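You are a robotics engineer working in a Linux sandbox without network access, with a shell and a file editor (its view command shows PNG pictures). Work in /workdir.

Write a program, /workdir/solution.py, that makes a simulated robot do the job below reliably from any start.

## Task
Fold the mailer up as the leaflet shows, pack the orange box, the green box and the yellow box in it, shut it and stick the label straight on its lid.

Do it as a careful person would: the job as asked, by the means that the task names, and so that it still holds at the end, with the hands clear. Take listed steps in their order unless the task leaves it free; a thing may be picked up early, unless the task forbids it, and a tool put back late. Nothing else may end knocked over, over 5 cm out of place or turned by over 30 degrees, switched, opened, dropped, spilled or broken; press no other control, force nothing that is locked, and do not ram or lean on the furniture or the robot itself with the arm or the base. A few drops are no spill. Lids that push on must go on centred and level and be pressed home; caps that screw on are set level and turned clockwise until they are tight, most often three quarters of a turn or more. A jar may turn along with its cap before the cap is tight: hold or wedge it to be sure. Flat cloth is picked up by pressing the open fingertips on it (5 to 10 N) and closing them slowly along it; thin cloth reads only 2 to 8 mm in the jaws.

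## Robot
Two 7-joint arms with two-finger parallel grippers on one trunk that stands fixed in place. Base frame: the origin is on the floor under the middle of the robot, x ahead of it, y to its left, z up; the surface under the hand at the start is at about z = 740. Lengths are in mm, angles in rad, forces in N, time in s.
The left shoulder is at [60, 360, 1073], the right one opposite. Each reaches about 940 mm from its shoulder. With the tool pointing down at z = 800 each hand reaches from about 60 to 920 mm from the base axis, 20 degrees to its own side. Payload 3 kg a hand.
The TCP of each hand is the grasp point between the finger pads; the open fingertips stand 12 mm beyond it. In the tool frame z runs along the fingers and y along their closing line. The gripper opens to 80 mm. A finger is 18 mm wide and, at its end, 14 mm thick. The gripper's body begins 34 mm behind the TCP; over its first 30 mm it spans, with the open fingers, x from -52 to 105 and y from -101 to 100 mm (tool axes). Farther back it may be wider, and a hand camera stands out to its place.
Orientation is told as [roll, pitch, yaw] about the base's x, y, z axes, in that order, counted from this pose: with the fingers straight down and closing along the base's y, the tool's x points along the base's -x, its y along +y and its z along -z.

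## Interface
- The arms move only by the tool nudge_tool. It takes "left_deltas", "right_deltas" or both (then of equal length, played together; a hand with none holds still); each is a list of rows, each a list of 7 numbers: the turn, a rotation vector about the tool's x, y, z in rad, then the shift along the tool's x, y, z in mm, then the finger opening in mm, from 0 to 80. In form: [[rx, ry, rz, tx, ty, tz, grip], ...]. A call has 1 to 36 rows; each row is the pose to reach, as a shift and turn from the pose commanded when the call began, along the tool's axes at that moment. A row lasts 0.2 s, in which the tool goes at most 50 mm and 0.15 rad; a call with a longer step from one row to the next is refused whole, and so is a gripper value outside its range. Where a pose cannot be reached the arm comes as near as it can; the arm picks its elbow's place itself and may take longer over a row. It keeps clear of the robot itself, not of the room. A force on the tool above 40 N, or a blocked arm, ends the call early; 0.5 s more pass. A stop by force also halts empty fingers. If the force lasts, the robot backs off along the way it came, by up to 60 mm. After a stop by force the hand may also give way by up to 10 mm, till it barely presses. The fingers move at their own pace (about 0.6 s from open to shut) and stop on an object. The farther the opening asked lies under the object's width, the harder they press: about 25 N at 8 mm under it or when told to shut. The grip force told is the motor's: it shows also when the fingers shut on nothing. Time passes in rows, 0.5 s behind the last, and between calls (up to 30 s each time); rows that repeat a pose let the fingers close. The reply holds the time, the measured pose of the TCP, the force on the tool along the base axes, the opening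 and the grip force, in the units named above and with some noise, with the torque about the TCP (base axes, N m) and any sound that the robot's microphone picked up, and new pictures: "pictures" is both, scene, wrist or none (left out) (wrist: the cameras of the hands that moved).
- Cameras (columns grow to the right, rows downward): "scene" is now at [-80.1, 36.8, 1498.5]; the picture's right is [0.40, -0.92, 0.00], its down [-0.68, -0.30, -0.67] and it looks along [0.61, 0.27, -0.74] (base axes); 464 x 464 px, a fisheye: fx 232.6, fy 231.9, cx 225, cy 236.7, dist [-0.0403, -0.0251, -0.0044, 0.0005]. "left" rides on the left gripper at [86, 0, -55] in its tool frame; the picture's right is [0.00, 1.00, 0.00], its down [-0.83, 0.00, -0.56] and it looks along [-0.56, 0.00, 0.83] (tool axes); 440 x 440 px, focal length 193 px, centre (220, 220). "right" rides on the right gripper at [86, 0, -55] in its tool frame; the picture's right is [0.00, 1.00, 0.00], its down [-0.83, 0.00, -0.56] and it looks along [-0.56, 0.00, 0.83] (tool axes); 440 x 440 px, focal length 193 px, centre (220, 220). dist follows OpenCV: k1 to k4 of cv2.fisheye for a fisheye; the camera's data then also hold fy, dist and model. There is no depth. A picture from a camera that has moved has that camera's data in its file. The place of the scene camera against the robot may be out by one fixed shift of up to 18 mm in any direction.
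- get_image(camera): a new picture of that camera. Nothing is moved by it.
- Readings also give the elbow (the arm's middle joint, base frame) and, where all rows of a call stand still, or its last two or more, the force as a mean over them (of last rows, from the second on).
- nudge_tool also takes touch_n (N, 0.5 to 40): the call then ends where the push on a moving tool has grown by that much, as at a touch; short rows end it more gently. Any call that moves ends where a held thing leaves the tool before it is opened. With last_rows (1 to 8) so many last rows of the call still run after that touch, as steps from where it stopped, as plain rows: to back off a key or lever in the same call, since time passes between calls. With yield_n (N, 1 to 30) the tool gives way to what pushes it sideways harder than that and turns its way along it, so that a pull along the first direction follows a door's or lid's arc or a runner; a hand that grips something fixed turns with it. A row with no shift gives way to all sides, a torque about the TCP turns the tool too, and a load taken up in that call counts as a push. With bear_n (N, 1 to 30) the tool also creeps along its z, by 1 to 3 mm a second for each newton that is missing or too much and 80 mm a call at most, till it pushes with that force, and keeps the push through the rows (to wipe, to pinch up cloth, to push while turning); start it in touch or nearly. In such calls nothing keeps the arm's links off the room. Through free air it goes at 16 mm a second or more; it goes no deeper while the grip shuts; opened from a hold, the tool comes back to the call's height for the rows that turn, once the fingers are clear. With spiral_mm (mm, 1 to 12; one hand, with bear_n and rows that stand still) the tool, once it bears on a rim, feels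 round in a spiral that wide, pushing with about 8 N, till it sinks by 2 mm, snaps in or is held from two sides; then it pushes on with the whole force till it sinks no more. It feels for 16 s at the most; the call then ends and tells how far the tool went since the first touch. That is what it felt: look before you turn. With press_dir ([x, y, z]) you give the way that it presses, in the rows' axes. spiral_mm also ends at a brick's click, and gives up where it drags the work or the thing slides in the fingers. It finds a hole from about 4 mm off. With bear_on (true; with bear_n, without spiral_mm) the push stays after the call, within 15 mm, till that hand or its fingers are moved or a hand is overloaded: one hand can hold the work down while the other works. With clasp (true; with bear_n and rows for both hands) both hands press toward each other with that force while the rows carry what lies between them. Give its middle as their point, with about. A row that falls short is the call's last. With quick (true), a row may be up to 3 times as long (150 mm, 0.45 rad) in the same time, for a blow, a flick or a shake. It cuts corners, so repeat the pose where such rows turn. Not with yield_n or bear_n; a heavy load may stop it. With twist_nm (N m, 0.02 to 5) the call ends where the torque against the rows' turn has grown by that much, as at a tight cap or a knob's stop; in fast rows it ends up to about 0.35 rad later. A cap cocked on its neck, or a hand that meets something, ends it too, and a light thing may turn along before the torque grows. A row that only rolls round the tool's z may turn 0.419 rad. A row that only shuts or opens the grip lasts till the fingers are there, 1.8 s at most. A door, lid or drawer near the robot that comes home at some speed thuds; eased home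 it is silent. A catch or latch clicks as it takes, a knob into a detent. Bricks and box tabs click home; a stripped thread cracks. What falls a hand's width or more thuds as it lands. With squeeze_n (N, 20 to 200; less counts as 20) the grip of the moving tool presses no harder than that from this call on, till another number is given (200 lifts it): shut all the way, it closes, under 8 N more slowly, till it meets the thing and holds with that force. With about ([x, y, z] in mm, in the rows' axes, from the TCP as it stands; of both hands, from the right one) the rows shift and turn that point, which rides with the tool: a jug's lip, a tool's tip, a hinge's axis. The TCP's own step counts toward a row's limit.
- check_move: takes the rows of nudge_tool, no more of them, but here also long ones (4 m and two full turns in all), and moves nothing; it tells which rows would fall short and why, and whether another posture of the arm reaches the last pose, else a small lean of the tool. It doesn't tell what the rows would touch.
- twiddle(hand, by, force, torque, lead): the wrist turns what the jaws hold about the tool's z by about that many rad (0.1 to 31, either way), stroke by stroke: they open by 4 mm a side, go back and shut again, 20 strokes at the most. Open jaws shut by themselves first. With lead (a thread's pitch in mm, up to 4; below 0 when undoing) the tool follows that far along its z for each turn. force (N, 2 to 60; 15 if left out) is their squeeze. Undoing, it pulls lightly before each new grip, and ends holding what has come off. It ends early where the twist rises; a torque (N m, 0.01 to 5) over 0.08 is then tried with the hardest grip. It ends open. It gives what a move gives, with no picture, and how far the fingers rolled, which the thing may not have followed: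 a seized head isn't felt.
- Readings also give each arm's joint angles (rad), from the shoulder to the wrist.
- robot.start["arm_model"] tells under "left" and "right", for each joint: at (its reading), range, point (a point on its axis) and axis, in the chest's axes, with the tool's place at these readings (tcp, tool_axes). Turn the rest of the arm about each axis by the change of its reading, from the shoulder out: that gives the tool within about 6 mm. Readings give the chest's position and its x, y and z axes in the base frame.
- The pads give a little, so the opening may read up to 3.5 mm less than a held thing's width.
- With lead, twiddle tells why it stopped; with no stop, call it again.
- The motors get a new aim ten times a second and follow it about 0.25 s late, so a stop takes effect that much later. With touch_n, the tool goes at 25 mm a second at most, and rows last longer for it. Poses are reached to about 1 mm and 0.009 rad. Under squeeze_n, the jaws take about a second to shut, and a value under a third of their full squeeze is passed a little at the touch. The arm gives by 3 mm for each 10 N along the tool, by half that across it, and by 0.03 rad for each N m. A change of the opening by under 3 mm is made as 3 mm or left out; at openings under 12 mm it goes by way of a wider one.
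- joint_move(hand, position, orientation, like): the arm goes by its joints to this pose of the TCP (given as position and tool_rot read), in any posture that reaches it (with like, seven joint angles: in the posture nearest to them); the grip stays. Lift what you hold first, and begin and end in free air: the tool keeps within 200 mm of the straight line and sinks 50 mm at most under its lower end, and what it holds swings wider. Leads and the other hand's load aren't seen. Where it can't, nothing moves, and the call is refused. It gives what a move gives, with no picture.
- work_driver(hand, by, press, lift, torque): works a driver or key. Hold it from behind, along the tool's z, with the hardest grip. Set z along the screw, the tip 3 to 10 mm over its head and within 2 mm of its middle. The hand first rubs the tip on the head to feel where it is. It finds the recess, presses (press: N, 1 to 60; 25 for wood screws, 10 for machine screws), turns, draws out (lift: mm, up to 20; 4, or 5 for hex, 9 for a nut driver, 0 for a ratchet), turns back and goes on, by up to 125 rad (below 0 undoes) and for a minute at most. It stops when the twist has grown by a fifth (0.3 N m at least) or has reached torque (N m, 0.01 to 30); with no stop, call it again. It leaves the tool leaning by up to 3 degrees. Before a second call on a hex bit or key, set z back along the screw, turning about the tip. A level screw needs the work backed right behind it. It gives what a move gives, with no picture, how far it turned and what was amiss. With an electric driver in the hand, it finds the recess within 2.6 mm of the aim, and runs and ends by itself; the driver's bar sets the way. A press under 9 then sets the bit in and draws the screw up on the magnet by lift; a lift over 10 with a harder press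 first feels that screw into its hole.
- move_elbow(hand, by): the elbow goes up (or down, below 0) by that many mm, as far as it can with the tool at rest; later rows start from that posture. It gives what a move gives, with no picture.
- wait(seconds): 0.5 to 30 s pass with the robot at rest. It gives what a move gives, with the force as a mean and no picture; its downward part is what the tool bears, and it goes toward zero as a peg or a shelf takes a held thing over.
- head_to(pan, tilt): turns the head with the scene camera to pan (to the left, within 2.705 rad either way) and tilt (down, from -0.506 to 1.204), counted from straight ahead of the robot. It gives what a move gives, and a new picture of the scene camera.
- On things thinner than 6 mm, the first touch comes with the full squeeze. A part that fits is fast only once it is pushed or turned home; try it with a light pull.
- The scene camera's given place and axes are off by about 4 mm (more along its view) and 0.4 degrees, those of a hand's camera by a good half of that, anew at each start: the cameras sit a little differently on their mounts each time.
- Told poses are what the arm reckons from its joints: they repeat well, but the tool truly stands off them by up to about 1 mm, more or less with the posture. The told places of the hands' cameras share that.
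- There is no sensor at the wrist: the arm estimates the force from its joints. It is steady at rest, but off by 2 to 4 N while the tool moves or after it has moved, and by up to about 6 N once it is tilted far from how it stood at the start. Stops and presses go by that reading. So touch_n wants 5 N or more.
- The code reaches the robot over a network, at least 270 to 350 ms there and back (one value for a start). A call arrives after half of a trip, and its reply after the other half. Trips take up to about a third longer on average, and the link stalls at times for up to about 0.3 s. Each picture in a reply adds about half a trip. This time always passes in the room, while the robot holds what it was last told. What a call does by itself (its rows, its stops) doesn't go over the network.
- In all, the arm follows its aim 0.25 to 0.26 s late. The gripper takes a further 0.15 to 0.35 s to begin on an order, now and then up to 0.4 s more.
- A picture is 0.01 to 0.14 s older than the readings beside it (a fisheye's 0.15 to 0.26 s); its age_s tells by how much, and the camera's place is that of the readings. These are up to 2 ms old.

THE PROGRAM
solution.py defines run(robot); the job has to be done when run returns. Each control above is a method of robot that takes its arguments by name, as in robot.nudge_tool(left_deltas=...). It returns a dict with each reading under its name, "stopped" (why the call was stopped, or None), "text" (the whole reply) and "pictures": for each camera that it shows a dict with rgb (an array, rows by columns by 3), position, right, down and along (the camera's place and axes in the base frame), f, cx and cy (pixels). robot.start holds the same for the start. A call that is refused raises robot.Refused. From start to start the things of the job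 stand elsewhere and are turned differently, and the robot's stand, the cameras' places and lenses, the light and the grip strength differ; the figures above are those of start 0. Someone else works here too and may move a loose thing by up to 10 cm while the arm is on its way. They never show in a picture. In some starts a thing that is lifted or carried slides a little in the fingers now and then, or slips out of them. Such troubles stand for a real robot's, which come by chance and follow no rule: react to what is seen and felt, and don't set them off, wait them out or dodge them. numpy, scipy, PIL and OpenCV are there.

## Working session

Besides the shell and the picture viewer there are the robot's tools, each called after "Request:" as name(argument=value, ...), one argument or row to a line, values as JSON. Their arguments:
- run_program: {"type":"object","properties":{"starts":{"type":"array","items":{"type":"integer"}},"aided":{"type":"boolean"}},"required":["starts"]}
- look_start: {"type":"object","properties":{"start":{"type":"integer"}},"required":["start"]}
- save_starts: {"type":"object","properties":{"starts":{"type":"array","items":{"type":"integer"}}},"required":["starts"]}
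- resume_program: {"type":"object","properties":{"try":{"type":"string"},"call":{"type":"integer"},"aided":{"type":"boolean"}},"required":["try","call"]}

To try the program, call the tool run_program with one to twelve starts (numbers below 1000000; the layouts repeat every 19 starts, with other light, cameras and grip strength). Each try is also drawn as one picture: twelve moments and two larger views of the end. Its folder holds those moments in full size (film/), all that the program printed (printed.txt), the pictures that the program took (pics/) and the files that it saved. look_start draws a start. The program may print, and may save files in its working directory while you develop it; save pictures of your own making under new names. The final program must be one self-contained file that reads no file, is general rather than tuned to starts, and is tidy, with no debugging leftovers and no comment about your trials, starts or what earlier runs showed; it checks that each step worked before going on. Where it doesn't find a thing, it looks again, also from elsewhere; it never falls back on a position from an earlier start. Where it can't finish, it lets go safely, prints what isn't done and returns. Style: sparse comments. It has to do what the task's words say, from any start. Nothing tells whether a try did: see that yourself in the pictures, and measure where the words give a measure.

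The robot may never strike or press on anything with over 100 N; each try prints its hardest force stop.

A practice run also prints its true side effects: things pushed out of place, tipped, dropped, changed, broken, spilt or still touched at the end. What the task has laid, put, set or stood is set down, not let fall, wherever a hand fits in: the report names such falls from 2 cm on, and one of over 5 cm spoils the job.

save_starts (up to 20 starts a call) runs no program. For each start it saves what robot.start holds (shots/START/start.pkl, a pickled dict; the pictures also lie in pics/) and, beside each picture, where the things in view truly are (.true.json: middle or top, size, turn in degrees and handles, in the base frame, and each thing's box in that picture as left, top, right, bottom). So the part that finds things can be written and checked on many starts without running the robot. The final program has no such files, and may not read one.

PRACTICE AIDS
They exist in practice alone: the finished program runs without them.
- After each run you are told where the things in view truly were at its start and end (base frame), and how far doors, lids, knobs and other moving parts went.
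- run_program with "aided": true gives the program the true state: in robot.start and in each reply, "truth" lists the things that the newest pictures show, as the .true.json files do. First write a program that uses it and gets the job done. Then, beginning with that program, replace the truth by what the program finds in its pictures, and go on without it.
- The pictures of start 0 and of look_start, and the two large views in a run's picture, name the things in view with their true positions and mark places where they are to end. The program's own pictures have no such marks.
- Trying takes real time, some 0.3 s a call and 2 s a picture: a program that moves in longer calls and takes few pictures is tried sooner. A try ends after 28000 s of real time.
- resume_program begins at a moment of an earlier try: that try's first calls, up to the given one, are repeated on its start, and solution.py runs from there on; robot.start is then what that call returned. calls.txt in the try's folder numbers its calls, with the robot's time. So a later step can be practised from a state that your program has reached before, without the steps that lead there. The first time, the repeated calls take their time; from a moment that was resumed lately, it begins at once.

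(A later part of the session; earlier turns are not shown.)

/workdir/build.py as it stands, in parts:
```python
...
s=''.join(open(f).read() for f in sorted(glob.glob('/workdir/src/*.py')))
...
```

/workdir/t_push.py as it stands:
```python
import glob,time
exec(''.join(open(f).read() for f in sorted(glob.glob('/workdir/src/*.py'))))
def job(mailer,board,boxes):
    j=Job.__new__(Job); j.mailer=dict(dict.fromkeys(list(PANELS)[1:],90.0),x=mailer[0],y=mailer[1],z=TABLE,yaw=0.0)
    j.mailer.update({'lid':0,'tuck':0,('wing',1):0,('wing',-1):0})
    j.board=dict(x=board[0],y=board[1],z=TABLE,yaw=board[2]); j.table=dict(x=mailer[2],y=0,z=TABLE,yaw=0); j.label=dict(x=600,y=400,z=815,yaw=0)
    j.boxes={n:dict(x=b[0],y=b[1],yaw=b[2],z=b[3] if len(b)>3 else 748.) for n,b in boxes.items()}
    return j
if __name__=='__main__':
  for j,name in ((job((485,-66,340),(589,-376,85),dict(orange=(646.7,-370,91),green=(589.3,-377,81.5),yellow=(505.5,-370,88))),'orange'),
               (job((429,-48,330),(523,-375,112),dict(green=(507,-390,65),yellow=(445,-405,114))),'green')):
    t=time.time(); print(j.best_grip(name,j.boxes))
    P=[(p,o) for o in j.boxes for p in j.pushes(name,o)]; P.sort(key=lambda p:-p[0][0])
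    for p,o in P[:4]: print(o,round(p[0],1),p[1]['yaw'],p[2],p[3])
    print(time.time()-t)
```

```bash
cd /workdir && ls && wc -l src/* && sed -n 540,760p src/e_job.py
```

```text
br.sh
build.py
dev.py
dl.py
dn.sh
endm.py
exp.py
exp_a.py
exp_b.py
feas.py
feas2.py
final_105.py
final_117.py
jumps.py
kin.py
last.sh
lay.py
lg.sh
lib0.py
lk.py
looks.pkl
lt.sh
lv.sh
mk.sh
mklay.py
mock.py
mock2.py
mont.py
ovl.py
pics
pv.py
runs
sdf.py
shots
sm.sh
snap.py
solution.py
src
src_ctx11
src_ctx15
st.py
start0
summ.py
summ2.py
sweep.py
t.sh
t1.py
t2.py
t_a.py
t_b.py
t_bl.py
t_bl2.py
t_c.py
t_d.py
t_draw.py
t_e.py
t_f.py
t_g.py
t_h.py
t_hm.py
t_i.py
t_push.py
t_push2.py
t_route.py
t_sw.py
t_sw2.py
tv.py
v
vis.py
x.py
x1.py
x_grip.py
x_half.py
x_latch.py
  115 src/a_geom.py
  200 src/b_pics.py
  133 src/c_find.py
  143 src/d_arms.py
  940 src/e_job.py
 1531 total
            return on_wall(side, x, outer, fold, radius) - foremost * (0, 1, 1), axes, grip

        def straddle(z, tilt, grip):
            return at(hand(180, 90 * side, tilt), (x, side * 101, z), grip, (0, side * grip / 2, 12))

        self.fly({side: [shifted(behind(14), 90 * UP), behind(14)]})
        self.go(side, *map(behind, range(16, 89, 2)), step=7)
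        self.go(side, straddle(50, 10, 42), straddle(35, 0, 42), step=4)
        self.go(side, *[straddle(35, 0, grip) for grip in (36, 30, 24, 20)], step=3)

    def latch_wall(self, side, x):
        """Squeezes the double wall, then presses its top down and inward until the tabs click into the floor."""
        def palm(z, tilt=0, grip=0):
            return at(hand(180, -90 * side, tilt), (x, side * 95, z - 20), grip, (0, 0, -14))

        def pump(top, z, tilt):
            # Jaws that clamp the wall come loose at a wider opening.
            grip = 16.5 if self.arms.squeeze(side) > 15 else 14
            self.go(side, *[palm(top, tilt, grip)] * 3, *[palm(z, tilt, 14)] * 2, step=1.6)

        self.arms.clicked = False
        # The closing jaws shift the mailer a little, so the holding hand eases off.
        point, axes = self.arms.pose(-side)
        self.arms.move({-side: [(point - 3 * UP, axes, 80) if side > 0 else (point, axes, 0)]})
        self.go(side, *[palm(82)] * 4, step=2)
        if not 6 < self.arms.width(side) < 30:
            raise Trouble('the wall is not in the jaws')
        for _ in range(4):
            if self.arms.width(side) < 12:
                break
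            self.go(side, *[palm(82, 6)] * 3, *[palm(82, -4)] * 3, palm(82), swing=0.045)
        # Tilted, the loose jaws keep the inner wall flat without braking it.
        self.go(side, *[palm(82, 0, 14)] * 4, *[palm(82, 16, 14)] * 2, swing=0.05)
        z = 65.5
        pump(82, z, 16)
        if side > 0:
            # While the back wall leans in, the corner of its ear keeps the wall's top up.
            self.let_go(-1)
            self.fly({-1: [behind_lid(68, 130), behind_lid(68)]})
            self.go(-1, behind_lid(80), behind_lid(91), step=5)
        for tilt, push in ((18, 32), (18, 34), (20, 36), (16, 36), (20, 38), (18, 38), (16, 42), (18, 42)):
            if not self.arms.clicked:
                z -= np.clip((push - np.linalg.norm(self.arms.force(side))) / 2.8, -1, 1.5)
                pump(73, z, tilt)
        self.go(side, palm(76, 10, 14), step=5, swing=0.06)
        if side > 0:
            self.fly({-1: [behind_lid(91, 130)]})
        if not self.arms.clicked:
            raise Trouble('the tabs did not click')
        self.fly({side: [*[palm(76, 10, 30)] * 2, palm(82, 0, 30), palm(140, 0, 30)]}, step=10, swing=0.06)

    # -- Packing --

    def around(self, name, boxes):
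        """Points of the things that may be in the way of a hand at a box."""
        others = [place(patch(-length / 2, length / 2, -width / 2, width / 2, 16, 5), boxes[other])
                  for other, (length, width) in BOXES.items() if other != name and boxes.get(other)]
        return np.vstack([*others, surface(mailer_bodies(self.mailer)), place(ring(80, 60), self.label)])

    def best_grip(self, name, boxes):
        """The end of a box with most room for the hand: its worth, the box's frame turned that way, and the opening."""
        box, obstacles, back, choices = boxes[name], self.around(name, boxes), SLOTS[name][2], []
        for yaw in (handy(box['yaw']) + flip for flip in (0, -180, 180)):
            for spare in (16, 8):
                half = (BOXES[name][1] + spare) / 2
                room = [(-back - 14, -back + 10, -half - 17, half + 17, 5), (-back - 60, -back + 35, -104, 104, 45),
                        (-back - 135, -back, -18, 18, 30)]
                gap = clearance(room, dict(box, yaw=yaw), obstacles)[0]
                if -110 < yaw < 155:
                    choices.append((min(gap, 4) + spare / 10 - abs(yaw - 50) / 200, dict(box, yaw=yaw), 2 * half))
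        return max(choices, key=lambda choice: choice[0])

    def choose_grip(self, name):
        """The frame and the opening for taking a box; a hand that has to turn far does so above the lid."""
        worth, frame, opening = self.best_grip(name, self.boxes)
        if worth < -3:
            raise Trouble(f'there is no room to take the {name} box')
        if abs(lean_and_spin(self.here(-1, frame)[1])[2]) > 0.7:
            self.fly({-1: [self.lifted(-1, 220, frame), at_box(name, 200, opening)]}, frame=frame)
        return frame, opening

    def pushes(self, name, other):
        """Ways to push a box along or across itself, each with its worth for taking the named box."""
        box = self.boxes[other]
        obstacles = np.vstack([self.around(other, self.boxes), place(ring(65, 140, 8), self.board)])
        for across in (0, 1):
            frame = dict(box, z=TABLE, yaw=handy(box['yaw'] + 90 * across))
            length, width = np.roll(BOXES[other], across) / 2
            for by in (-55, -40, -28, -16, 16, 28, 40, 55):
                start, goal = -np.sign(by) * (length + 16), place((by, 0, 0), frame)
                room = [(start - 12, start + 12, -17, 17, 12),
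                        (by - length + 2, by + length - 2, 2 - width, width - 2, box['z'] - TABLE + 4),
                        (start + min(by, 0) - 110, start + max(by, 0) + 56, -104, 104, 50)]
                gap = min(clearance(room, frame, obstacles)[0], local(goal, self.table)[0] - 50)
                if box['z'] > TABLE + 4:
                    gap = min(gap, *((45, 120) - abs(local(goal, self.board)[:2])) / 8)
                worth = self.best_grip(name, {**self.boxes, other: dict(box, x=goal[0], y=goal[1])})[0]
                yield worth + 3 * min(gap, 0) - abs(by) / 30, frame, start, by

    def free_box(self, name):
        """Pushes boxes apart while the named one lies too close to another for a finger."""
        for _ in range(3):
            self.find_boxes(name)
            now = self.best_grip(name, self.boxes)[0]
            if now > 1:
                return
            pushes = [push for other, box in self.boxes.items() if box for push in self.pushes(name, other)]
            worth, frame, start, by = max(pushes, key=lambda push: push[0])
            if worth < now:
                return
            end = start + by + 7 * np.sign(by)
            self.fly({-1: [at(hand(), (start, 0, z)) for z in (210, 50, 40)]}, frame=frame)
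            self.go(-1, *[at(hand(), (x, 0, 11)) for x in (start, end, end - 4 * np.sign(by))], frame=frame, step=5)
            self.fly({-1: [self.lifted(-1, 220)]})
        self.find_boxes(name)

    def box_view(self, waypoint, frame):
        view, = self.peek({-1: [waypoint]}, frame=frame, step=30)
        view.clear *= 1 - cv2.dilate(view.cover(mailer_bodies(self.mailer)), np.ones((7, 7)))
        return view

    def find_boxes(self, name):
        """Looks for the boxes that are left, on the board and then round the mailer, until the named one is seen."""
        board = dict(self.board, yaw=handy(self.board['yaw']))
        spots = [(board, 0, 0), (board, 0, 90), (board, 0, -90), (board, -70, 0)]
        for frame, x, y in spots + [(self.mailer, x, y) for x, y in ((0, -230), (120, -260), (-70, -200))]:
            view = self.box_view(tcp(hand(), (x - 10, y, 220), 80), frame)
            below = dict(frame, **dict(zip('xy', place((x, y, 0), frame))))
            self.boxes = {other: find_box(view, other, below, self.board, (170, 245)) for other in self.boxes}
            if self.boxes[name]:
                return
        raise Trouble(f'the {name} box cannot be found')

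    def pick(self, name):
        """Takes a box, looking at it until it has stayed put; returns the frame that it was taken in."""
        self.go(1, *self.aside(1))
        self.free_box(name)
        for height in (80, 40, 40, 40, 40, 40):
            frame, opening = self.choose_grip(name)
            self.boxes[name] = find_box(self.box_view(at_box(name, height, opening), frame), name, frame, self.board)
            if not self.boxes[name]:
                raise Trouble(f'the {name} box is not where it was')
            if height < 80 and distance(frame, self.boxes[name]) < 6:
                break
        frame, opening = self.choose_grip(name)
        self.go(-1, at_box(name, 20, opening), at_box(name, 0, opening), *[at_box(name, 0, 0)] * 4, frame=frame, step=5)
        if abs(self.arms.width(-1) - BOXES[name][1] + 2) > 5:
            raise Trouble(f'the {name} box is not in the jaws')
        self.boxes[name] = None
        return frame

    def put_back(self, name, frame):
        """Sets a box down along an arc about its free end, which lays it flat if it hangs."""
        reach = BOXES[name][0] / 2 + SLOTS[name][2]
        arc = [shifted(at_box(name, 2 + reach * sin(angle), 0), (reach * (1 - cos(angle)), 0, 0)) for angle in range(80, -1, -5)]
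        self.go(-1, self.lifted(-1, 220))
        if self.arms.width(-1) > 20:
            self.go(-1, shifted(arc[0], 140 * UP), *arc, frame=frame, step=30)

    def pack(self, name):
        (x, y, z), tilt, _, _ = SLOTS[name]
        axes, opening = hand(180, 90, tilt), BOXES[name][1] + 7

        def way(grip):
            return [tcp(hand(), (-25, -170, 138), grip), tcp(axes, (x, 0.7 * y, 135), grip), tcp(axes, (x, 0.8 * y, z + 25), grip)]

        frame = self.pick(name)
        try:
            self.go(-1, at_box(name, 100, 0), frame=frame, step=25, carrying=True)
            if frame['yaw'] < 10:
                # The camera points toward the mailer and has to pass over its wing.
                self.go(-1, self.lifted(-1, 230), shifted(way(0)[0], 90 * UP), step=30, carrying=True)
            view, = self.peek({-1: way(0)[:1]}, step=30, carrying=True)
            if hanging(view, name, *self.arms.pose(-1)):
                raise Trouble(f'the {name} box has swung down in the jaws')
            self.go(-1, *way(0)[1:], step=30, carrying=True)
            self.go(-1, tcp(axes, (x, y, z)), step=4, carrying=True)
        except Trouble:
            if self.arms.width(-1) > 20:
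                self.put_back(name, frame)
            raise
        self.fly({-1: [tcp(axes, (x, y, z), opening)] * 4 + way(opening)[::-1]}, step=30)

    # -- Shutting --

    def fold_tuck(self):
        """Pinches the tuck flap from the side and rolls it forward."""
        def jaws(angle, y=-72, grip=0):
            point = knee(0) + 52 * np.array([-sin(angle), 0, cos(angle)]) + (0, y, 0)
            return tcp(turn((0, 1, 0), -angle) @ hand(90, -90, 90), point, grip)

        self.pin(1)
        self.fly({-1: [jaws(0, -230, 70), jaws(0, -130, 70)]})
        self.go(-1, jaws(0, -72, 70), *[jaws(0)] * 4, step=20)
        self.go(-1, *map(jaws, [*range(5, 101, 5), 100, 100, 100, *range(95, 59, -5)]))
        self.fly({-1: [jaws(58, -72, 30)] * 3 + [jaws(58, -220, 30)]}, step=25)
        self.let_go(1)

    def fold_wing(self, side):
        """Brings a wing round with one finger and squeezes it against the lid."""
        def jaws(x, y, grip=60):
            return at(hand(-90 * side, 90 * side, 80), (x + grip / 2, side * y, 145), grip)

        def round_to(angle):
            radius = np.interp(angle, [0, 90, 150], [48, 46, 42])
            x = 66 - radius * sin(angle) + 1.5 * cos(angle) + np.interp(angle, [80, 100], [14, 0])
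            return jaws(x, 87.5 + radius * cos(angle) + 1.5 * sin(angle), 60 if angle < 115 else 68 - x)

        self.pin(-side)
        self.fly({side: [jaws(106, 220), jaws(106, 135)]}, step=30)
        self.go(side, *map(round_to, range(0, 111, 10)))
        self.go(side, *map(round_to, range(115, 156, 5)), step=4)
        self.arms.wait(4)
        self.fly({side: [*map(round_to, range(145, 114, -10)), jaws(24, 85), jaws(24, 130), jaws(24, 220)]}, step=15)
        self.let_go(-side)

    def shut_lid(self):
        """Straddles the crease of the tuck flap, carries the lid down with the flap bent in, and presses it home."""
        def jaws(x, z, grip):
            return at(hand(90), (x + grip / 2, 0, z), grip)
```

```bash
cd /workdir && cat t_push2.py && cat build.py
```

```text
from t_push import *
from multiprocessing import Pool
def one(seed):
    r=np.random.default_rng(seed)
    while True:
        byaw=r.uniform(20,130); B=dict(x=r.uniform(480,680),y=r.uniform(-450,-330),z=748.,yaw=byaw)
        names=list(BOXES); name=r.choice(names[:2]); sg=r.choice([-1,1]); boxes={}
        for i,n in enumerate(names):
            if i<names.index(name): continue
            p=place((0,sg*84*(i-1),0),B); boxes[n]=[p[0],p[1],byaw+r.uniform(-4,4),748.]
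        a=r.uniform(0,360); d=r.uniform(20,100); b=boxes[name]; b[0]+=d*cos(a); b[1]+=d*sin(a); b[2]+=r.normal(0,25)
        l=abs(local((b[0],b[1],0),B)[:2])
        if not (l<(65,140)).all(): b[3]=740.
        j=job((485,-66,340),(B['x'],B['y'],byaw),boxes); L,W=BOXES[name]
        if clearance([(-L/2,L/2,-W/2,W/2,5 if b[3]<744 else 12)],j.boxes[name],np.vstack([j.around(name,j.boxes),place(ring(65,140,8),j.board)]))[0]<0: continue
        now=j.best_grip(name,j.boxes)[0]
        if now<=1: break
    out=[round(now,1)]
    for _ in range(3):
        P=[(p,o) for o in j.boxes for p in j.pushes(name,o)]; (w,f,st,by),o=max(P,key=lambda p:p[0][0])
        g=place((by,0,0),f); j.boxes[o].update(x=g[0],y=g[1]); now=j.best_grip(name,j.boxes)[0]; out.append((o[0],round(w,1),by,round(now,1)))
        if now>1: break
    return out
if __name__=='__main__':
    R=Pool(8).map(one,range(120)); print(np.bincount([len(o)-1 for o in R]))
    for o in R:
        if len(o)>2 or o[1][1]<1: print(o)
"""build.py [stop=N] [from=RUN:STEP] [x=extra.py] | final"""
import sys,glob,pickle,zlib,base64
s=''.join(open(f).read() for f in sorted(glob.glob('/workdir/src/*.py')))
A=dict(a.split('=') for a in sys.argv[1:] if '=' in a)
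if 'final' not in sys.argv:
    d=open('/workdir/dev.py').read()
    if 'stop' in A: d=d.replace('STOP = None','STOP = '+A['stop'])
    if 'dense' in A: d=d.replace('DENSE = ()','DENSE = '+repr(A['dense'].split(',')))
    if 'tries' in A: s=s.replace('for _ in range(7):\n            trouble','for _ in range(%s):\n            trouble'%A['tries'])
    if 'split' in A: s=s.replace('batch, rows = rows[:36], rows[36:]','k = %s if any(fr.name in DENSE for fr in traceback.extract_stack()) else 36; batch, rows = rows[:k], rows[k:]'%A['split'])
    if 'keys' in A: d=d.replace('KEYS = ()','KEYS = '+repr(A['keys'].split(',')))
    if 'from' in A:
        run,i=A['from'].split(':'); run=glob.glob(f'/workdir/runs/{run}*')[0]; st=pickle.load(open(run+'/states.pkl','rb'))[int(i)]
        d=d.replace('STATE = None','STATE = '+repr(base64.b64encode(zlib.compress(pickle.dumps(st))).decode())); print('resume',run.split('/')[-1],'call',st['n'],st['name'])
    s+=d
    if 'x' in A: s+=open(A['x']).read()
open('/workdir/solution.py','w').write(s); compile(s,'s','exec')
```

```bash
cd /workdir && sed -n 1,140p src/e_job.py
```

```text
# ---- The job ----

def flipped(room):
    return [(x0, x1, -y1, -y0, lowest) for x0, x1, y0, y1, lowest in room]


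# What a step needs free round the mailer: rectangles (x0, x1, y0, y1) and how low it reaches in them.
FLAPS = [(-63, 63, -249, 249, 0)]
BLANK = FLAPS + [(-135, 250, -152, 152, 0), (250, 322, -85, 85, 0)]
EARS = FLAPS + [(-95, 85, -152, 152, 0), (-95, 110, -152, 152, 30)]
HOLDING = [(-14, 14, 240, 312, 30), (-102, 102, 170, 245, 30)]
LEANING = HOLDING + [(-14, 14, 275, 314, 14)]
CLASPING = [(187, 228, 150, 185, 0), (105, 310, 125, 238, 30)]
LIFTING = [(95, 300, -212, -100, 14), (172, 222, -295, -100, 3), (50, 310, -345, -90, 30), (170, 235, -390, -345, 30)]
SWEEPING = [(-145, 122, 110, 200, 6), (-145, 72, 200, 292, 6), (-225, 157, 152, 282, 30), (-205, 105, 282, 305, 30),
            (-145, 50, 305, 342, 30)]
ROLLING = [(-22, 22, 245, 280, 0), (-102, 102, 225, 298, 30), (-30, 15, 298, 380, 30)]
PINNING = [(-65, 65, 0, 102, 0), (-145, 65, 100, 225, 30), (-75, -10, 225, 298, 30)]
ROOM = {'front': BLANK,
        'wing': BLANK + CLASPING + flipped(CLASPING),
        'back': BLANK + LEANING + LIFTING,
        'right ears': EARS + HOLDING + flipped(SWEEPING),
        'left ears': EARS + flipped(HOLDING) + SWEEPING,
        'left wall': FLAPS + flipped(LEANING) + ROLLING,
        'right wall': [(-63, 63, -249, 225, 0)] + flipped(ROLLING),
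        'pack': [(-100, 160, -170, 105, 0)],
        'lid': PINNING + flipped(PINNING)}
SKIM = 1.0
# A holding hand tilted no more than this keeps its camera above the boxes.
STEEP = 11
SHUT = {'lid': (90, 0), 'back': (90, 0), 'tuck': (89, 0)}
PEELING = patch(-195, -35, -112, 20, -70)
# Each box: its place in the mailer, the hand's sideways tilt there, and the grip's distance from its middle and slant.
SLOTS = {'orange': ((-17, -41, 39.5), 16, 25, 10), 'green': ((-14, 43, 37), -16, 18, 10), 'yellow': ((-12, 1, 43.5), 0, 16, 22)}


def clearance(room, pose, obstacles, offsets=np.zeros((1, 3))):
    """The least gap between rectangles round a pose and the obstacles as high as they, for each shift of the pose."""
    points = local(obstacles - offsets[:, None], dict(pose, z=TABLE))
    least = np.full(len(offsets), 1000.0)
    for x0, x1, y0, y1, lowest in room:
        dx = np.maximum(x0 - points[..., 0], points[..., 0] - x1)
        dy = np.maximum(y0 - points[..., 1], points[..., 1] - y1)
        gaps = np.where((dx > 0) & (dy > 0), np.hypot(dx, dy), np.maximum(dx, dy))
        least = np.minimum(least, np.where(points[..., 2] > lowest - 3, gaps, 1000).min(1))
    return least


def distance(a, b):
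    """How far two poses lie apart, a degree counting as 2 mm; half turns do not count."""
    return np.hypot(a['x'] - b['x'], a['y'] - b['y']) + 2 * abs((a['yaw'] - b['yaw'] + 90) % 180 - 90)


def slide(start, goal):
    """Poses at small steps from one to another."""
    count = int(max(np.hypot(goal['x'] - start['x'], goal['y'] - start['y']) / 8, abs(goal['yaw'] - start['yaw']) / 2)) + 1
    return [{key: start[key] + (goal[key] - start[key]) * (i + 1) / count for key in goal} for i in range(count)]


def at_rim(side, x, crease, length, angle, bite):
    """The fingertip at the rim of a flap that has risen by an angle about a crease at that y."""
    axes = hand(90 * side, 90 * side, np.interp(angle, [8, 50], [0, 20]))
    radius = length - bite
    y, z = crease + radius * cos(angle) + 1.5 * sin(angle), 1.5 + radius * sin(angle) - 1.5 * cos(angle)
    return at(axes, (x, side * y, z), 0, (-9, 0, 12))


def on_wall(side, x, outer, fold, radius):
    """A point on the outside of an inner wall, for an angle of the outer wall and of the fold between them."""
    inner = outer + fold
    y = 98.5 + 73 * cos(outer) + 6.8 * cos(outer + fold / 4) + radius * cos(inner) + 1.5 * sin(inner)
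    z = 1.5 + 73 * sin(outer) + 6.8 * sin(outer + fold / 4) + radius * sin(inner) - 1.5 * cos(inner)
    return np.array([x, side * y, z])


def behind_lid(angle, out=0):
    """The right fingertips on the lid's outside, just beyond the back wall, which has risen by an angle."""
    # Columns: the angle, then the hand's lean, tilt and roll, which keep it off the wing, and the height on the lid.
    stations = np.array([(18, -80, 60, 0, 118), (30, -70, 66, 10, 110), (45, -62, 72, 20, 102), (60, -60, 72, 20, 100),
                         (105, -60, 72, 20, 95), (125, -58, 62, 10, 88), (150, -58, 55, 0, 85)])
    _, lean, tilt, roll, radius = (np.interp(angle, stations[:, 0], column) for column in stations.T)
    axes, normal = hand(lean + 180 + roll, lean, tilt), np.array([sin(angle), 0, -cos(angle)])
    point = np.array([61.5 + radius * cos(angle), -77 - out, 1.5 + radius * sin(angle)]) + 1.5 * normal
    return against(axes, point, 0, normal, 3)


def handy(yaw):
    """Of a heading and its opposite, the one that suits the right wrist."""
    return (yaw + 40) % 180 - 40


def at_box(name, up, grip):
    """The jaws across one end of a box, in its frame."""
    _, _, back, slant = SLOTS[name]
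    return at(hand(180, 180, slant), (-back, 0, 7 + up), grip)


def hanging(view, name, point, axes):
    """Whether a box has swung down between the pads of a tool at this pose."""
    held, slanted, _ = at_box(name, 0, 0)
    pad = np.array([0, 0, 7])
    body = (box_body(name, dict(x=0, y=0, z=0, yaw=0)) - held) @ slanted - pad
    level, swung = (view.cover([(body @ turn((0, 1, 0), angle).T + pad) @ axes.T + point]) for angle in (0, 60))
    beyond = swung * (1 - cv2.dilate(level, np.ones((13, 13)))) * view.clear
    return (beyond * vivid(view, name)).sum() > 0.15 * beyond.sum()


def knee(lid):
    """The crease of the tuck flap for an angle of the lid."""
    return np.array([62.2 - 119.5 * sin(lid), 0, 74.5 + 119.5 * cos(lid)])


def nip(point, grip=0, tilt=45, lift=0):
    """One corner of the pads at a point, the hand reaching along x; lift shifts it toward the upper jaw."""
    across = np.array([cos(tilt), 0, sin(tilt)])
    return at(turn(across, 40) @ hand(90, 180, tilt), point + lift * across, grip, (-9, 0, 12))


class Job:
    def __init__(self, robot):
        self.robot, self.arms = robot, Arms(robot)
        self.cameras = {name: Camera(name, picture) for name, picture in robot.start['pictures'].items()}
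        self.mailer = dict(dict.fromkeys(list(PANELS)[1:], 0.0), x=500.0, y=0.0, z=TABLE, yaw=0.0)
        self.table = self.board = self.label = None
        self.views = []
        self.boxes = {}

    # -- Moving --

    def both(self, paths, frame=None, **options):
        paths = {side: [placed(waypoint, frame or self.mailer) for waypoint in path] for side, path in paths.items()}
        return self.arms.move(paths, **options)

    def go(self, side, *path, **options):
        return self.both({side: path}, **options)

    def fly(self, paths, **options):
        """A move that ends in free air."""
```

```bash
cd /workdir && sed -n 760,940p src/e_job.py; cat t_push.py
```

```text
        def hug(lid, tuck):
            angle, radius = lid + tuck, np.interp(lid, [20, 40, 58, 70], [48, 44, 37, 27])
            x, _, z = knee(lid) + [1.5 * cos(angle) - radius * sin(angle), 0, 1.5 * sin(angle) + radius * cos(angle)]
            rear = 62.2 + (1.5 - (z - 74.5) * sin(lid)) / cos(lid)
            return jaws(x, z, min(80, rear - x))

        def on_lid(lid, radius):
            return jaws(-17.8 - radius * sin(lid) + 1.5 * cos(lid), 74.5 + radius * cos(lid) + 1.5 * sin(lid), 80)

        start = min(self.mailer['lid'], 54)
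        self.go(1, tcp(hand(90), (20, 230, 300), 60))
        self.pin(-1)
        if start < 15:
            self.fly({1: [jaws(34, 290, 60), jaws(34, 255, 60)]})
            self.go(1, jaws(34, 230, 60), jaws(31, 213, 60), jaws(27, 195, 60), jaws(22, 180, 60), hug(0, 112), step=5)
        else:
            self.fly({1: [shifted(hug(start, 50), by) for by in ((0, 0, 130), (0, 0, 30))]})
            self.go(1, *[hug(start, tuck) for tuck in range(52, 113, 6)], step=4)
        self.go(1, *[hug(lid, 112) for lid in range(3, 58, 3) if lid > start])
        self.go(1, *[hug(lid, np.interp(lid, [62, 70], [112, 106])) for lid in range(58, 71, 2)])
        # With its crease bent further first, the lid barely bears on the pad that slides out along it.
        self.go(1, on_lid(77, 41), *[on_lid(84, 43)] * 4, step=1.6)
        self.go(1, on_lid(72, 43), on_lid(58, 46), on_lid(62, 100), step=4)
        self.let_go(-1)
        self.go(1, on_lid(76, 100), on_lid(84, 100), step=4)
        self.go(1, on_lid(88, 100), on_lid(92, 100), on_lid(92, 100), step=2)
        self.fly({1: [on_lid(70, 100), jaws(-100, 200, 80)]}, step=15)

    # -- The label --

    def holds_label(self):
        return 0.1 < self.arms.width(1) < 2

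    def spot_label(self):
        """Looks at the label on the feeder until it has stayed put."""
        self.fly({1: [self.lifted(1, 170)], -1: self.aside(-1)})
        for x, z in ((45, 110), (45, 70), (30, 90), (60, 90), (45, 70)):
            views = self.peek({1: [tcp(hand(), (x, 0, z), 80)]}, frame=self.label)
            before, found = self.label, find_label(views, self.label)
            self.label = found or find_feeder(views + self.overview(), self.table) or before
            if found and z < 100 and distance(before, found) < 3:
                return
        raise Trouble('the label cannot be made out')

    def peel_label(self):
        """Pinches the label's free end and lifts it off the feeder."""
        end, inward = np.array([-41.0, 0, 0]), np.array([sin(45), 0, -cos(45)])
        closing = [nip(end + up * UP, grip) for grip, up in ((40, 0), (30, 0), (20, 0), (10, 1), (0, 3), (0, 4), (0, 4), (0, 4))]
        for _ in range(4):
            try:
                if not self.holds_label():
                    self.spot_label()
                    self.fly({1: [nip(end - 60 * inward + 80 * UP, 40), nip(end - 40 * inward, 40)]}, frame=self.label)
                    self.go(1, *closing, frame=self.label, step=8)
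                self.go(1, nip(end + (39, 0, 104)), frame=self.label, step=5)
                if self.holds_label():
                    return
            except Trouble:
                if not self.holds_label():
                    self.withdraw()
        raise Trouble('the label does not come off the feeder')

    def stick_label(self):
        """Sets the hanging label's far edge on the lid, lays it down, and pins it while the jaws let go."""
        def corner(x, z, grip=0, tilt=45):
            return nip(np.array([x - 3, 0, z]), grip, tilt, grip / 2)

        def arc(angle):
            return corner(58.7 - 98 * cos(angle), 75 + 98 * sin(angle), 0, np.interp(angle, [10, 53], [52, 45]))

        presser = hand(-40, -40, 40)
        self.fly({1: [corner(0, 180)]}, step=12)
        if not self.holds_label():
            raise Trouble('the label has left the jaws')
        self.go(1, corner(0, 170), corner(0, 154), step=3)
        self.go(1, *map(arc, range(51, 14, -3)))
        self.go(1, corner(-36.5, 92, 0, 52), step=2)
        self.go(-1, tcp(hand(-60, -60, 40), (60, -230, 200)))
        self.press(-1, presser, np.array([35, -10, 76.5]), 0, 2.5, against(presser, (100, -100, 150)))
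        self.go(1, *[corner(-36.5, 92, grip, 52) for grip in (4, 8, 12, 12, 12)])
        self.go(1, corner(-45, 92, 12, 52), corner(-75, 86, 12, 52), step=2)
        self.fly({1: [corner(-85, 105, 12, 52), corner(-70, 180, 12, 45), *self.aside(1)]}, step=25)
        self.fly({-1: [against(presser, (35, -10, 95)), at(hand(), (35, 0, 95))]}, step=20)
        # The lid's free end gives way by a few mm.
        for x, y, _ in block((42, 14, -14, -42), (-20, 20), [0]):
            self.go(-1, *[at(hand(), (x, y, z + 0.045 * x)) for z in (82, 77, 74.5, 72.5, 70.5, 70.5, 82)])

    def check_parcel(self):
        self.look()
        if not self.shut():
            self.attempt(self.shut_lid, [], SHUT, self.shut)
        middle = dict(self.mailer, z=TABLE + 76.5)
        label = find_label([view for view in self.views if view.camera.name != 'scene'], middle)
        if not label or distance(label, middle) > 20:
            raise Trouble('the label is not seen straight on the lid')

    # -- The order of work --

    def attempt(self, step, rooms, angles=(), done=None):
        """Does a step and looks at what came of it, up to seven times.

        angles gives, for each crease that moves, the angle it should come to rest at and by how much it may miss.
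        """
        angles = dict(angles)
        for _ in range(7):
            trouble = None
            try:
                if rooms and self.mailer['lid'] < 30:
                    self.make_room(rooms)
                step()
            except Trouble as error:
                trouble = error
                self.withdraw()
            self.look({crease: float(angle) for crease, (angle, _) in angles.items()})
            folded = all(abs(self.mailer[crease] - angle) <= slack for crease, (angle, slack) in angles.items())
            if done() if done else folded and not trouble:
                return
        raise trouble or Trouble('it does not look as it should')

    def squared(self):
        depth = local((self.mailer['x'], self.mailer['y'], 0), self.table)[0]
        return 88 < depth < 110 and abs(self.mailer['yaw'] - self.table['yaw']) < 3

    def shut(self):
        return self.mailer['lid'] > 82 and self.mailer['back'] > 85 and self.mailer['tuck'] > 65

    def steps(self):
        rooms = list(ROOM)

        def step(action, room, angles=(), done=None):
            return lambda: self.attempt(action, rooms[rooms.index(room):] if room else [], angles, done)

        def ears(wall, angle):
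            return {(wall + ' ear', side): (angle, 90) for side in HANDS}

        def inward(side):
            return {('front ear', side): (85, 25), ('back ear', side): (85, 25), 'front': (80, 20), 'back': (64, 25)}

        def double(side):
            return {('outer', side): (90, 6), ('top', side): (80, 40), ('inner', side): (100, 40),
                    ('front ear', side): (90, 25), ('back ear', side): (90, 25), 'front': (89, 8), 'back': (89, 8)}

        def pack(name):
            self.attempt(lambda: self.pack(name), rooms[rooms.index('pack'):], (), lambda: packed(self.views, name, self.mailer))
            del self.boxes[name]

        return [
            ('find the things', self.survey),
            ('lay the blank square', step(lambda: self.square_up(rooms), None, (), self.squared)),
            ('raise the front wall', step(self.raise_front, None, {'front': (86, 8), **ears('front', -26)})),
            ('raise a wing', step(self.raise_wing, 'wing', {('wing', -1): (30, 13), ('wing', 1): (0, 15)})),
            ('raise the back wall', step(self.raise_back, 'back', {'back': (82, 7), 'lid': (0, 20), ('wing', -1): (33, 30),
                                                                  **ears('back', -4)})),
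            ('fold in the right ears', step(lambda: self.fold_ears(-1), 'right ears', inward(-1))),
            ('fold in the left ears', step(lambda: self.fold_ears(1), 'left ears', inward(1))),
            ('stand the walls upright', step(self.stand_walls, 'left ears', {'front': (90, 6), 'back': (88, 5), ('wing', 1): (0, 20)})),
            ('fold and lock the left wall', step(lambda: self.fold_wall(1), 'left wall', double(1))),
            ('flatten the right wing', step(self.flatten_wing, 'right wall', {('wing', -1): (-4, 14)})),
            ('fold and lock the right wall', step(lambda: self.fold_wall(-1), 'right wall', double(-1))),
            *[(f'pack the {name} box', lambda name=name: pack(name)) for name in BOXES],
            ('fold the tuck flap', step(self.fold_tuck, 'lid', {'tuck': (51, 14), 'lid': (0, 15)})),
            ('fold the right wing', step(lambda: self.fold_wing(-1), 'lid', {('wing', -1): (90, 15), 'lid': (0, 15)})),
            ('fold the left wing', step(lambda: self.fold_wing(1), 'lid', {('wing', 1): (90, 15), 'lid': (0, 15)})),
            ('shut the lid', step(self.shut_lid, 'lid', SHUT, self.shut)),
            ('peel the label', self.peel_label),
            ('stick the label on', self.stick_label),
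            ('check the parcel', self.check_parcel)]


def run(robot):
    job = Job(robot)
    steps = job.steps()
    for i, (_, step) in enumerate(steps):
        try:
            step()
        except Trouble as trouble:
            job.withdraw()
            print(f'Stopped: {trouble}. Not done: ' + ', '.join(name for name, _ in steps[i:]) + '.')
            return
    print('The mailer is folded, packed, shut and labelled.')
import glob,time
exec(''.join(open(f).read() for f in sorted(glob.glob('/workdir/src/*.py'))))
def job(mailer,board,boxes):
    j=Job.__new__(Job); j.mailer=dict(dict.fromkeys(list(PANELS)[1:],90.0),x=mailer[0],y=mailer[1],z=TABLE,yaw=0.0)
    j.mailer.update({'lid':0,'tuck':0,('wing',1):0,('wing',-1):0})
    j.board=dict(x=board[0],y=board[1],z=TABLE,yaw=board[2]); j.table=dict(x=mailer[2],y=0,z=TABLE,yaw=0); j.label=dict(x=600,y=400,z=815,yaw=0)
    j.boxes={n:dict(x=b[0],y=b[1],yaw=b[2],z=b[3] if len(b)>3 else 748.) for n,b in boxes.items()}
    return j
if __name__=='__main__':
  for j,name in ((job((485,-66,340),(589,-376,85),dict(orange=(646.7,-370,91),green=(589.3,-377,81.5),yellow=(505.5,-370,88))),'orange'),
               (job((429,-48,330),(523,-375,112),dict(green=(507,-390,65),yellow=(445,-405,114))),'green')):
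    t=time.time(); print(j.best_grip(name,j.boxes))
    P=[(p,o) for o in j.boxes for p in j.pushes(name,o)]; P.sort(key=lambda p:-p[0][0])
    for p,o in P[:4]: print(o,round(p[0],1),p[1]['yaw'],p[2],p[3])
    print(time.time()-t)
```

```bash
cd /workdir && python3 - <<'E'
p='src/e_job.py'; s=open(p).read()
a="""                if -110 < yaw < 155:
                    choices.append((min(gap, 4) + spare / 10 - abs(yaw - 50) / 200, dict(box, yaw=yaw), 2 * half))
"""
b="""                awkward = abs(yaw - 50) / 200 + (6 if yaw < -40 else 0)
                if -110 < yaw < 155:
                    choices.append((min(gap, 4) + spare / 10 - awkward, dict(box, yaw=yaw), 2 * half))
"""
assert a in s; open(p,'w').write(s.replace(a,b))
E
python3 t_push.py; timeout 500 python3 t_push2.py; python3 build.py from=125_start116:11 stop=14
```

```text
(np.float64(-4.572217936189424), {'x': 646.7, 'y': -370, 'yaw': 91, 'z': 748.0}, 54.0)
orange 4.1 91 55.0 -40
green 4.1 81.5 -48.0 40
orange 3.6 91 55.0 -55
orange 2.4 91 55.0 -28
0.9366762638092041
(np.float64(-3.2322536516673086), {'x': 507, 'y': -390, 'yaw': 65, 'z': 748.0}, 50.0)
green 4.6 -25 -37.0 28
green 4.3 65 -48.0 28
green 4.2 -25 -37.0 40
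green 3.9 65 -48.0 16
0.6284613609313965
[  0 115   0   5]
[np.float64(-17.7), ('g', np.float64(-18.3), -16, np.float64(-17.7)), ('g', np.float64(-18.3), -16, np.float64(-17.7)), ('g', np.float64(-18.3), 16, np.float64(-17.7))]
[np.float64(-1.5), ('y', np.float64(-2.3), 16, np.float64(-1.7)), ('y', np.float64(-2.2), 16, np.float64(-1.7)), ('g', 3.8, -55, 5.6)]
[np.float64(-1.0), ('y', np.float64(-1.6), -16, np.float64(-1.0)), ('y', np.float64(-1.6), -16, np.float64(-1.0)), ('y', np.float64(-1.6), 16, np.float64(-1.0))]
[np.float64(-7.6), ('y', np.float64(-1.7), -40, 5.5)]
[np.float64(-3.2), ('g', np.float64(-3.8), -16, np.float64(-3.2)), ('g', np.float64(-3.8), -16, np.float64(-3.2)), ('g', np.float64(-3.8), 16, np.float64(-3.2))]
[np.float64(-3.5), ('g', np.float64(-4.1), -16, np.float64(-3.5)), ('g', np.float64(-4.1), -16, np.float64(-3.5)), ('g', np.float64(-4.1), 16, np.float64(-3.5))]
resume 125_start116 call 196 pack the orange box
```

Request:
resume_program(
  try="125_start116",
  call=209,
  aided=true,
)

```text
start 116: the program ran to its end; ended at 850 s after 40 calls; force stops 0; side effects: none; picture: runs/128_start116/film.png
truly, at the start (base frame, mm): mailer middle [455.0, -37.0, 741.0], turned -91.0 degrees; orange box middle [673.0, -384.0, 756.0], turned 88.0 degrees; mailer inside top [459.0, -37.0, 743.0], turned -91.0 degrees; green box middle [590.0, -376.0, 756.0], turned 81.0 degrees; yellow box middle [506.0, -368.0, 756.0], turned 87.0 degrees; label middle [618.0, 248.0, 815.0], turned -61.0 degrees; mailer left outer wall middle [457.0, 98.0, 741.0], turned to 0.0 degrees (shut 90.0, open 0.0); mailer left back ear middle [554.0, 84.0, 741.0], turned to 0.0 degrees (shut 90.0, open 0.0); mailer left wall top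 middle [458.0, 138.0, 741.0], turned to 0.0 degrees (shut 90.0, open 0.0); mailer right inner wall middle [452.0, -251.0, 741.0], turned to 0.0 degrees (shut 90.0, open 0.0); mailer back wall middle [553.0, -39.0, 741.0], turned to -0.0 degrees (shut 90.0, open 0.0); mailer left inner wall middle [458.0, 177.0, 741.0], turned to 0.0 degrees (shut 90.0, open 0.0); mailer left front ear middle [360.0, 87.0, 741.0], turned to -0.0 degrees (shut 90.0, open 0.0); service kit board middle [589.0, -376.0, 744.0], turned 85.0 degrees; mailer front wall middle [357.0, -36.0, 741.0], turned to 0.0 degrees (shut 90.0, open 0.0); mailer right wall top middle [453.0, -212.0, 741.0], turned to 0.0 degrees (shut 90.0, open 0.0)
truly, at the end (base frame, mm): mailer middle [485.0, -66.0, 741.0], turned -90.0 degrees; orange box middle [492.0, -115.0, 751.0], turned -4.0 degrees; mailer inside top [489.0, -66.0, 743.0], turned -90.0 degrees; green box middle [487.0, -17.0, 751.0], turned 3.0 degrees; yellow box middle [484.0, -65.0, 751.0], turned 0.0 degrees; label middle [618.0, 248.0, 815.0], turned -61.0 degrees; mailer left lid wing middle [546.0, 48.0, 875.0], turned to 0.9 degrees (shut 90.0, open 0.0); mailer right lid wing middle [548.0, -181.0, 875.0], turned to -2.6 degrees (shut 90.0, open 0.0); mailer tuck flap middle [547.0, -66.0, 967.0], turned to -0.7 degrees (shut 90.0, open 0.0); mailer right wall top middle [485.0, -162.0, 815.0], turned to 81.9 degrees (shut 90.0, open 0.0); mailer left wall top middle [485.0, 29.0, 815.0], turned to 86.7 degrees (shut 90.0, open 0.0); mailer lid middle [547.0, -66.0, 874.0], turned to -0.0 degrees (shut 90.0, open 0.0); mailer right outer wall middle [485.0, -165.0, 778.0], turned to 89.7 degrees (shut 90.0, open 0.0); mailer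 left outer wall middle [485.0, 32.0, 778.0], turned to 89.6 degrees (shut 90.0, open 0.0); mailer right inner wall middle [485.0, -158.0, 779.0], turned to 97.5 degrees (shut 90.0, open 0.0); mailer left inner wall middle [485.0, 25.0, 779.0], turned to 92.7 degrees (shut 90.0, open 0.0)
truly, parts that move: mailer left outer wall turns from 90 (shut) to 0 (open) degrees: 0 at the start, 0 to 89.6 on the way, 89.6 at the end; mailer left back ear turns from 90 (shut) to 0 (open) degrees: 0 at the start, 0 to 0 on the way, 0 at the end; mailer left wall top turns from 90 (shut) to 0 (open) degrees: 0 at the start, 0 to 86.7 on the way, 86.7 at the end; mailer right inner wall turns from 90 (shut) to 0 (open) degrees: 0 at the start, 0 to 97.5 on the way, 97.5 at the end; mailer back wall turns from 90 (shut) to 0 (open) degrees: -0 at the start, -0 to 89.9 on the way, 89.9 at the end; mailer left inner wall turns from 90 (shut) to 0 (open) degrees: 0 at the start, 0 to 92.7 on the way, 92.7 at the end; mailer left front ear turns from 90 (shut) to 0 (open) degrees: -0 at the start, -0 to 89.6 on the way, 89.6 at the end; mailer front wall turns from 90 (shut) to 0 (open) degrees: 0 at the start, 0 to 90 on the way, 90 at the end
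stopped before fold the tuck flap
```

```bash
cd /workdir && cut -c1-170 runs/128_start116/log.txt | tail -60; python3 build.py from=125_start123:12 stop=14
```

```text
202 t=749 free_box:1245  r[5] e=-0.6,-0.0,0.5 w=0.0 
203 t=751 box_view:1249  r[4] e=0.3,0.3,0.1 w=79.6 
   BOX orange (647.2,-396.4,93.1) true ([648.0, -397.0, 756.0], 93.0, 0)
   BOX green (589.2,-377.0,82.2) true ([590.0, -378.0, 756.0], 82.0, 0)
   BOX yellow (505.4,-370.2,87.9) true ([506.0, -371.0, 756.0], 88.0, 0)
204 t=754 box_view:1249  r[6] e=0.1,-0.6,0.4 w=61.6 
   BOX orange (647.3,-396.0,92.9) true ([648.0, -397.0, 756.0], 93.0, 0)
205 t=756 box_view:1249  r[3] e=-0.2,0.2,-0.6 w=61.6 
   BOX orange (647.2,-396.2,93.1) true ([648.0, -397.0, 756.0], 93.0, 0)
206 t=760 pick:1277  r[12] e=-0.0,-0.6,0.5 w=45.2 g=39 
207 t=762 pack:1300  r[4] e=-0.5,-0.8,0.1 w=45.2 g=39 
208 t=766 pack:1304  r[14] e=-0.8,-1.5,1.2 w=45.2 g=39 
   SWING orange False
209 t=768 pack:1307  r[8] e=-0.7,0.6,-0.9 w=45.2 g=39 
210 t=771 pack:1308  r[7] e=0.1,0.2,-0.7 w=45.2 g=39 
211 t=774 pack:1313  r[13] e=0.2,0.2,0.0 w=53.6 
212 t=778 overview:806  l[16] e=-0.4,0.2,0.7 w=79.6 r[16] e=0.1,-0.1,-0.7 w=80.0 
213 t=781 overview:809  r[4] e=-0.2,0.2,0.6 w=80.0 
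214 t=783 unwind:584  rq=0.0,-0.2,-0.3,2.4,0.2,1.0,-1.9 
   SEEN (484.9,-66.0,0.1) true (485.0,-66.0,0.0) tilt 0 ov=0.91 F=92/? B=90/? lFE=84/? lBE=83/? lO=91/90 lT=60/87 lI=105/93 rFE=87/? rBE=85/? rW=-2/-3 rO=91/90 rT=77/82 r
   PACKED orange True (array([  7., -49.,  11.]), -4.0, 0)
== 12 pack the green box call 214
   ROOM pack now 23 best (485.4,-65.0,0.0) 22
215 t=787 pick:1267  l[4] e=-0.0,-0.1,-0.1 w=79.6 
216 t=789 box_view:1249  r[5] e=0.0,0.0,-0.7 w=80.0 
   BOX green (589.0,-377.1,81.7) true ([590.0, -378.0, 756.0], 82.0, 0)
   BOX yellow (505.3,-370.2,87.8) true ([506.0, -371.0, 756.0], 88.0, 0)
217 t=792 box_view:1249  r[5] e=-0.7,-0.3,0.4 w=58.0 
   BOX green (589.3,-376.4,81.4) true ([590.0, -378.0, 756.0], 82.0, 0)
218 t=793 box_view:1249  r[3] e=0.0,0.3,0.1 w=58.0 
   BOX green (589.4,-377.0,81.7) true ([590.0, -378.0, 756.0], 82.0, 0)
219 t=798 pick:1277  r[13] e=-0.0,-0.4,-0.1 w=41.2 g=39 
220 t=799 pack:1300  r[4] e=-0.0,-0.3,-0.0 w=41.2 g=39 
221 t=803 pack:1304  r[13] e=0.3,0.2,-1.2 w=41.2 g=39 
   SWING green False
222 t=806 pack:1307  r[10] e=0.0,0.4,1.1 w=41.2 g=39 
223 t=808 pack:1308  r[7] e=0.1,0.7,0.9 w=41.2 g=39 
224 t=813 pack:1313  r[15] e=-0.2,-0.1,0.4 w=49.2 
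225 t=817 overview:806  l[16] e=-0.2,-0.0,-0.3 w=79.6 r[16] e=0.3,0.6,0.6 w=80.0 
   SEEN (485.0,-66.2,0.2) true (485.0,-66.0,0.0) tilt 0 ov=0.87 F=92/? B=89/? lFE=84/? lBE=84/? lO=91/90 lT=60/87 lI=105/93 rFE=87/? rBE=85/? rW=-1/-3 rO=92/90 rT=77/82 r
   PACKED green True (array([ 2., 49., 11.]), 3.0, 0)
== 13 pack the yellow box call 225
   ROOM pack now 22 best (485.4,-65.0,0.0) 22
226 t=820 pick:1267  l[4] e=-0.3,0.3,-0.4 w=79.6 
227 t=822 box_view:1249  r[6] e=0.0,-0.9,0.4 w=80.0 
   BOX yellow (505.6,-370.1,87.6) true ([506.0, -371.0, 756.0], 88.0, 0)
228 t=824 box_view:1249  r[6] e=-0.8,0.4,-0.1 w=52.0 
   BOX yellow (505.6,-369.8,87.5) true ([506.0, -371.0, 756.0], 88.0, 0)
229 t=826 box_view:1249  r[3] e=0.5,-0.6,-0.1 w=52.0 
   BOX yellow (505.8,-370.2,87.8) true ([506.0, -371.0, 756.0], 88.0, 0)
230 t=830 pick:1277  r[12] e=-0.0,0.1,-0.4 w=35.2 g=39 
231 t=832 pack:1300  r[4] e=-0.7,0.8,0.1 w=35.2 g=39 
232 t=836 pack:1304  r[14] e=-0.4,0.6,-1.0 w=35.2 g=39 
   SWING yellow False
233 t=839 pack:1307  r[9] e=0.6,-0.2,-0.2 w=35.2 g=39 
234 t=841 pack:1308  r[7] e=0.2,-0.0,-0.4 w=35.2 g=40 
235 t=845 pack:1313  r[14] e=0.3,-0.2,0.1 w=43.2 
236 t=849 overview:806  l[16] e=0.1,-0.2,0.3 w=79.6 r[16] e=0.5,-0.1,0.1 w=80.0 
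   SEEN (484.9,-65.9,0.1) true (485.0,-66.0,0.0) tilt 0 ov=0.85 F=92/? B=89/? lFE=85/? lBE=84/? lO=91/90 lT=59/87 lI=106/93 rFE=87/? rBE=85/? rW=-1/-3 rO=91/90 rT=77/82 r
   PACKED yellow True (array([-1.,  1., 11.]), 0.0, 0)
resume 125_start123 call 225 pack the green box
```

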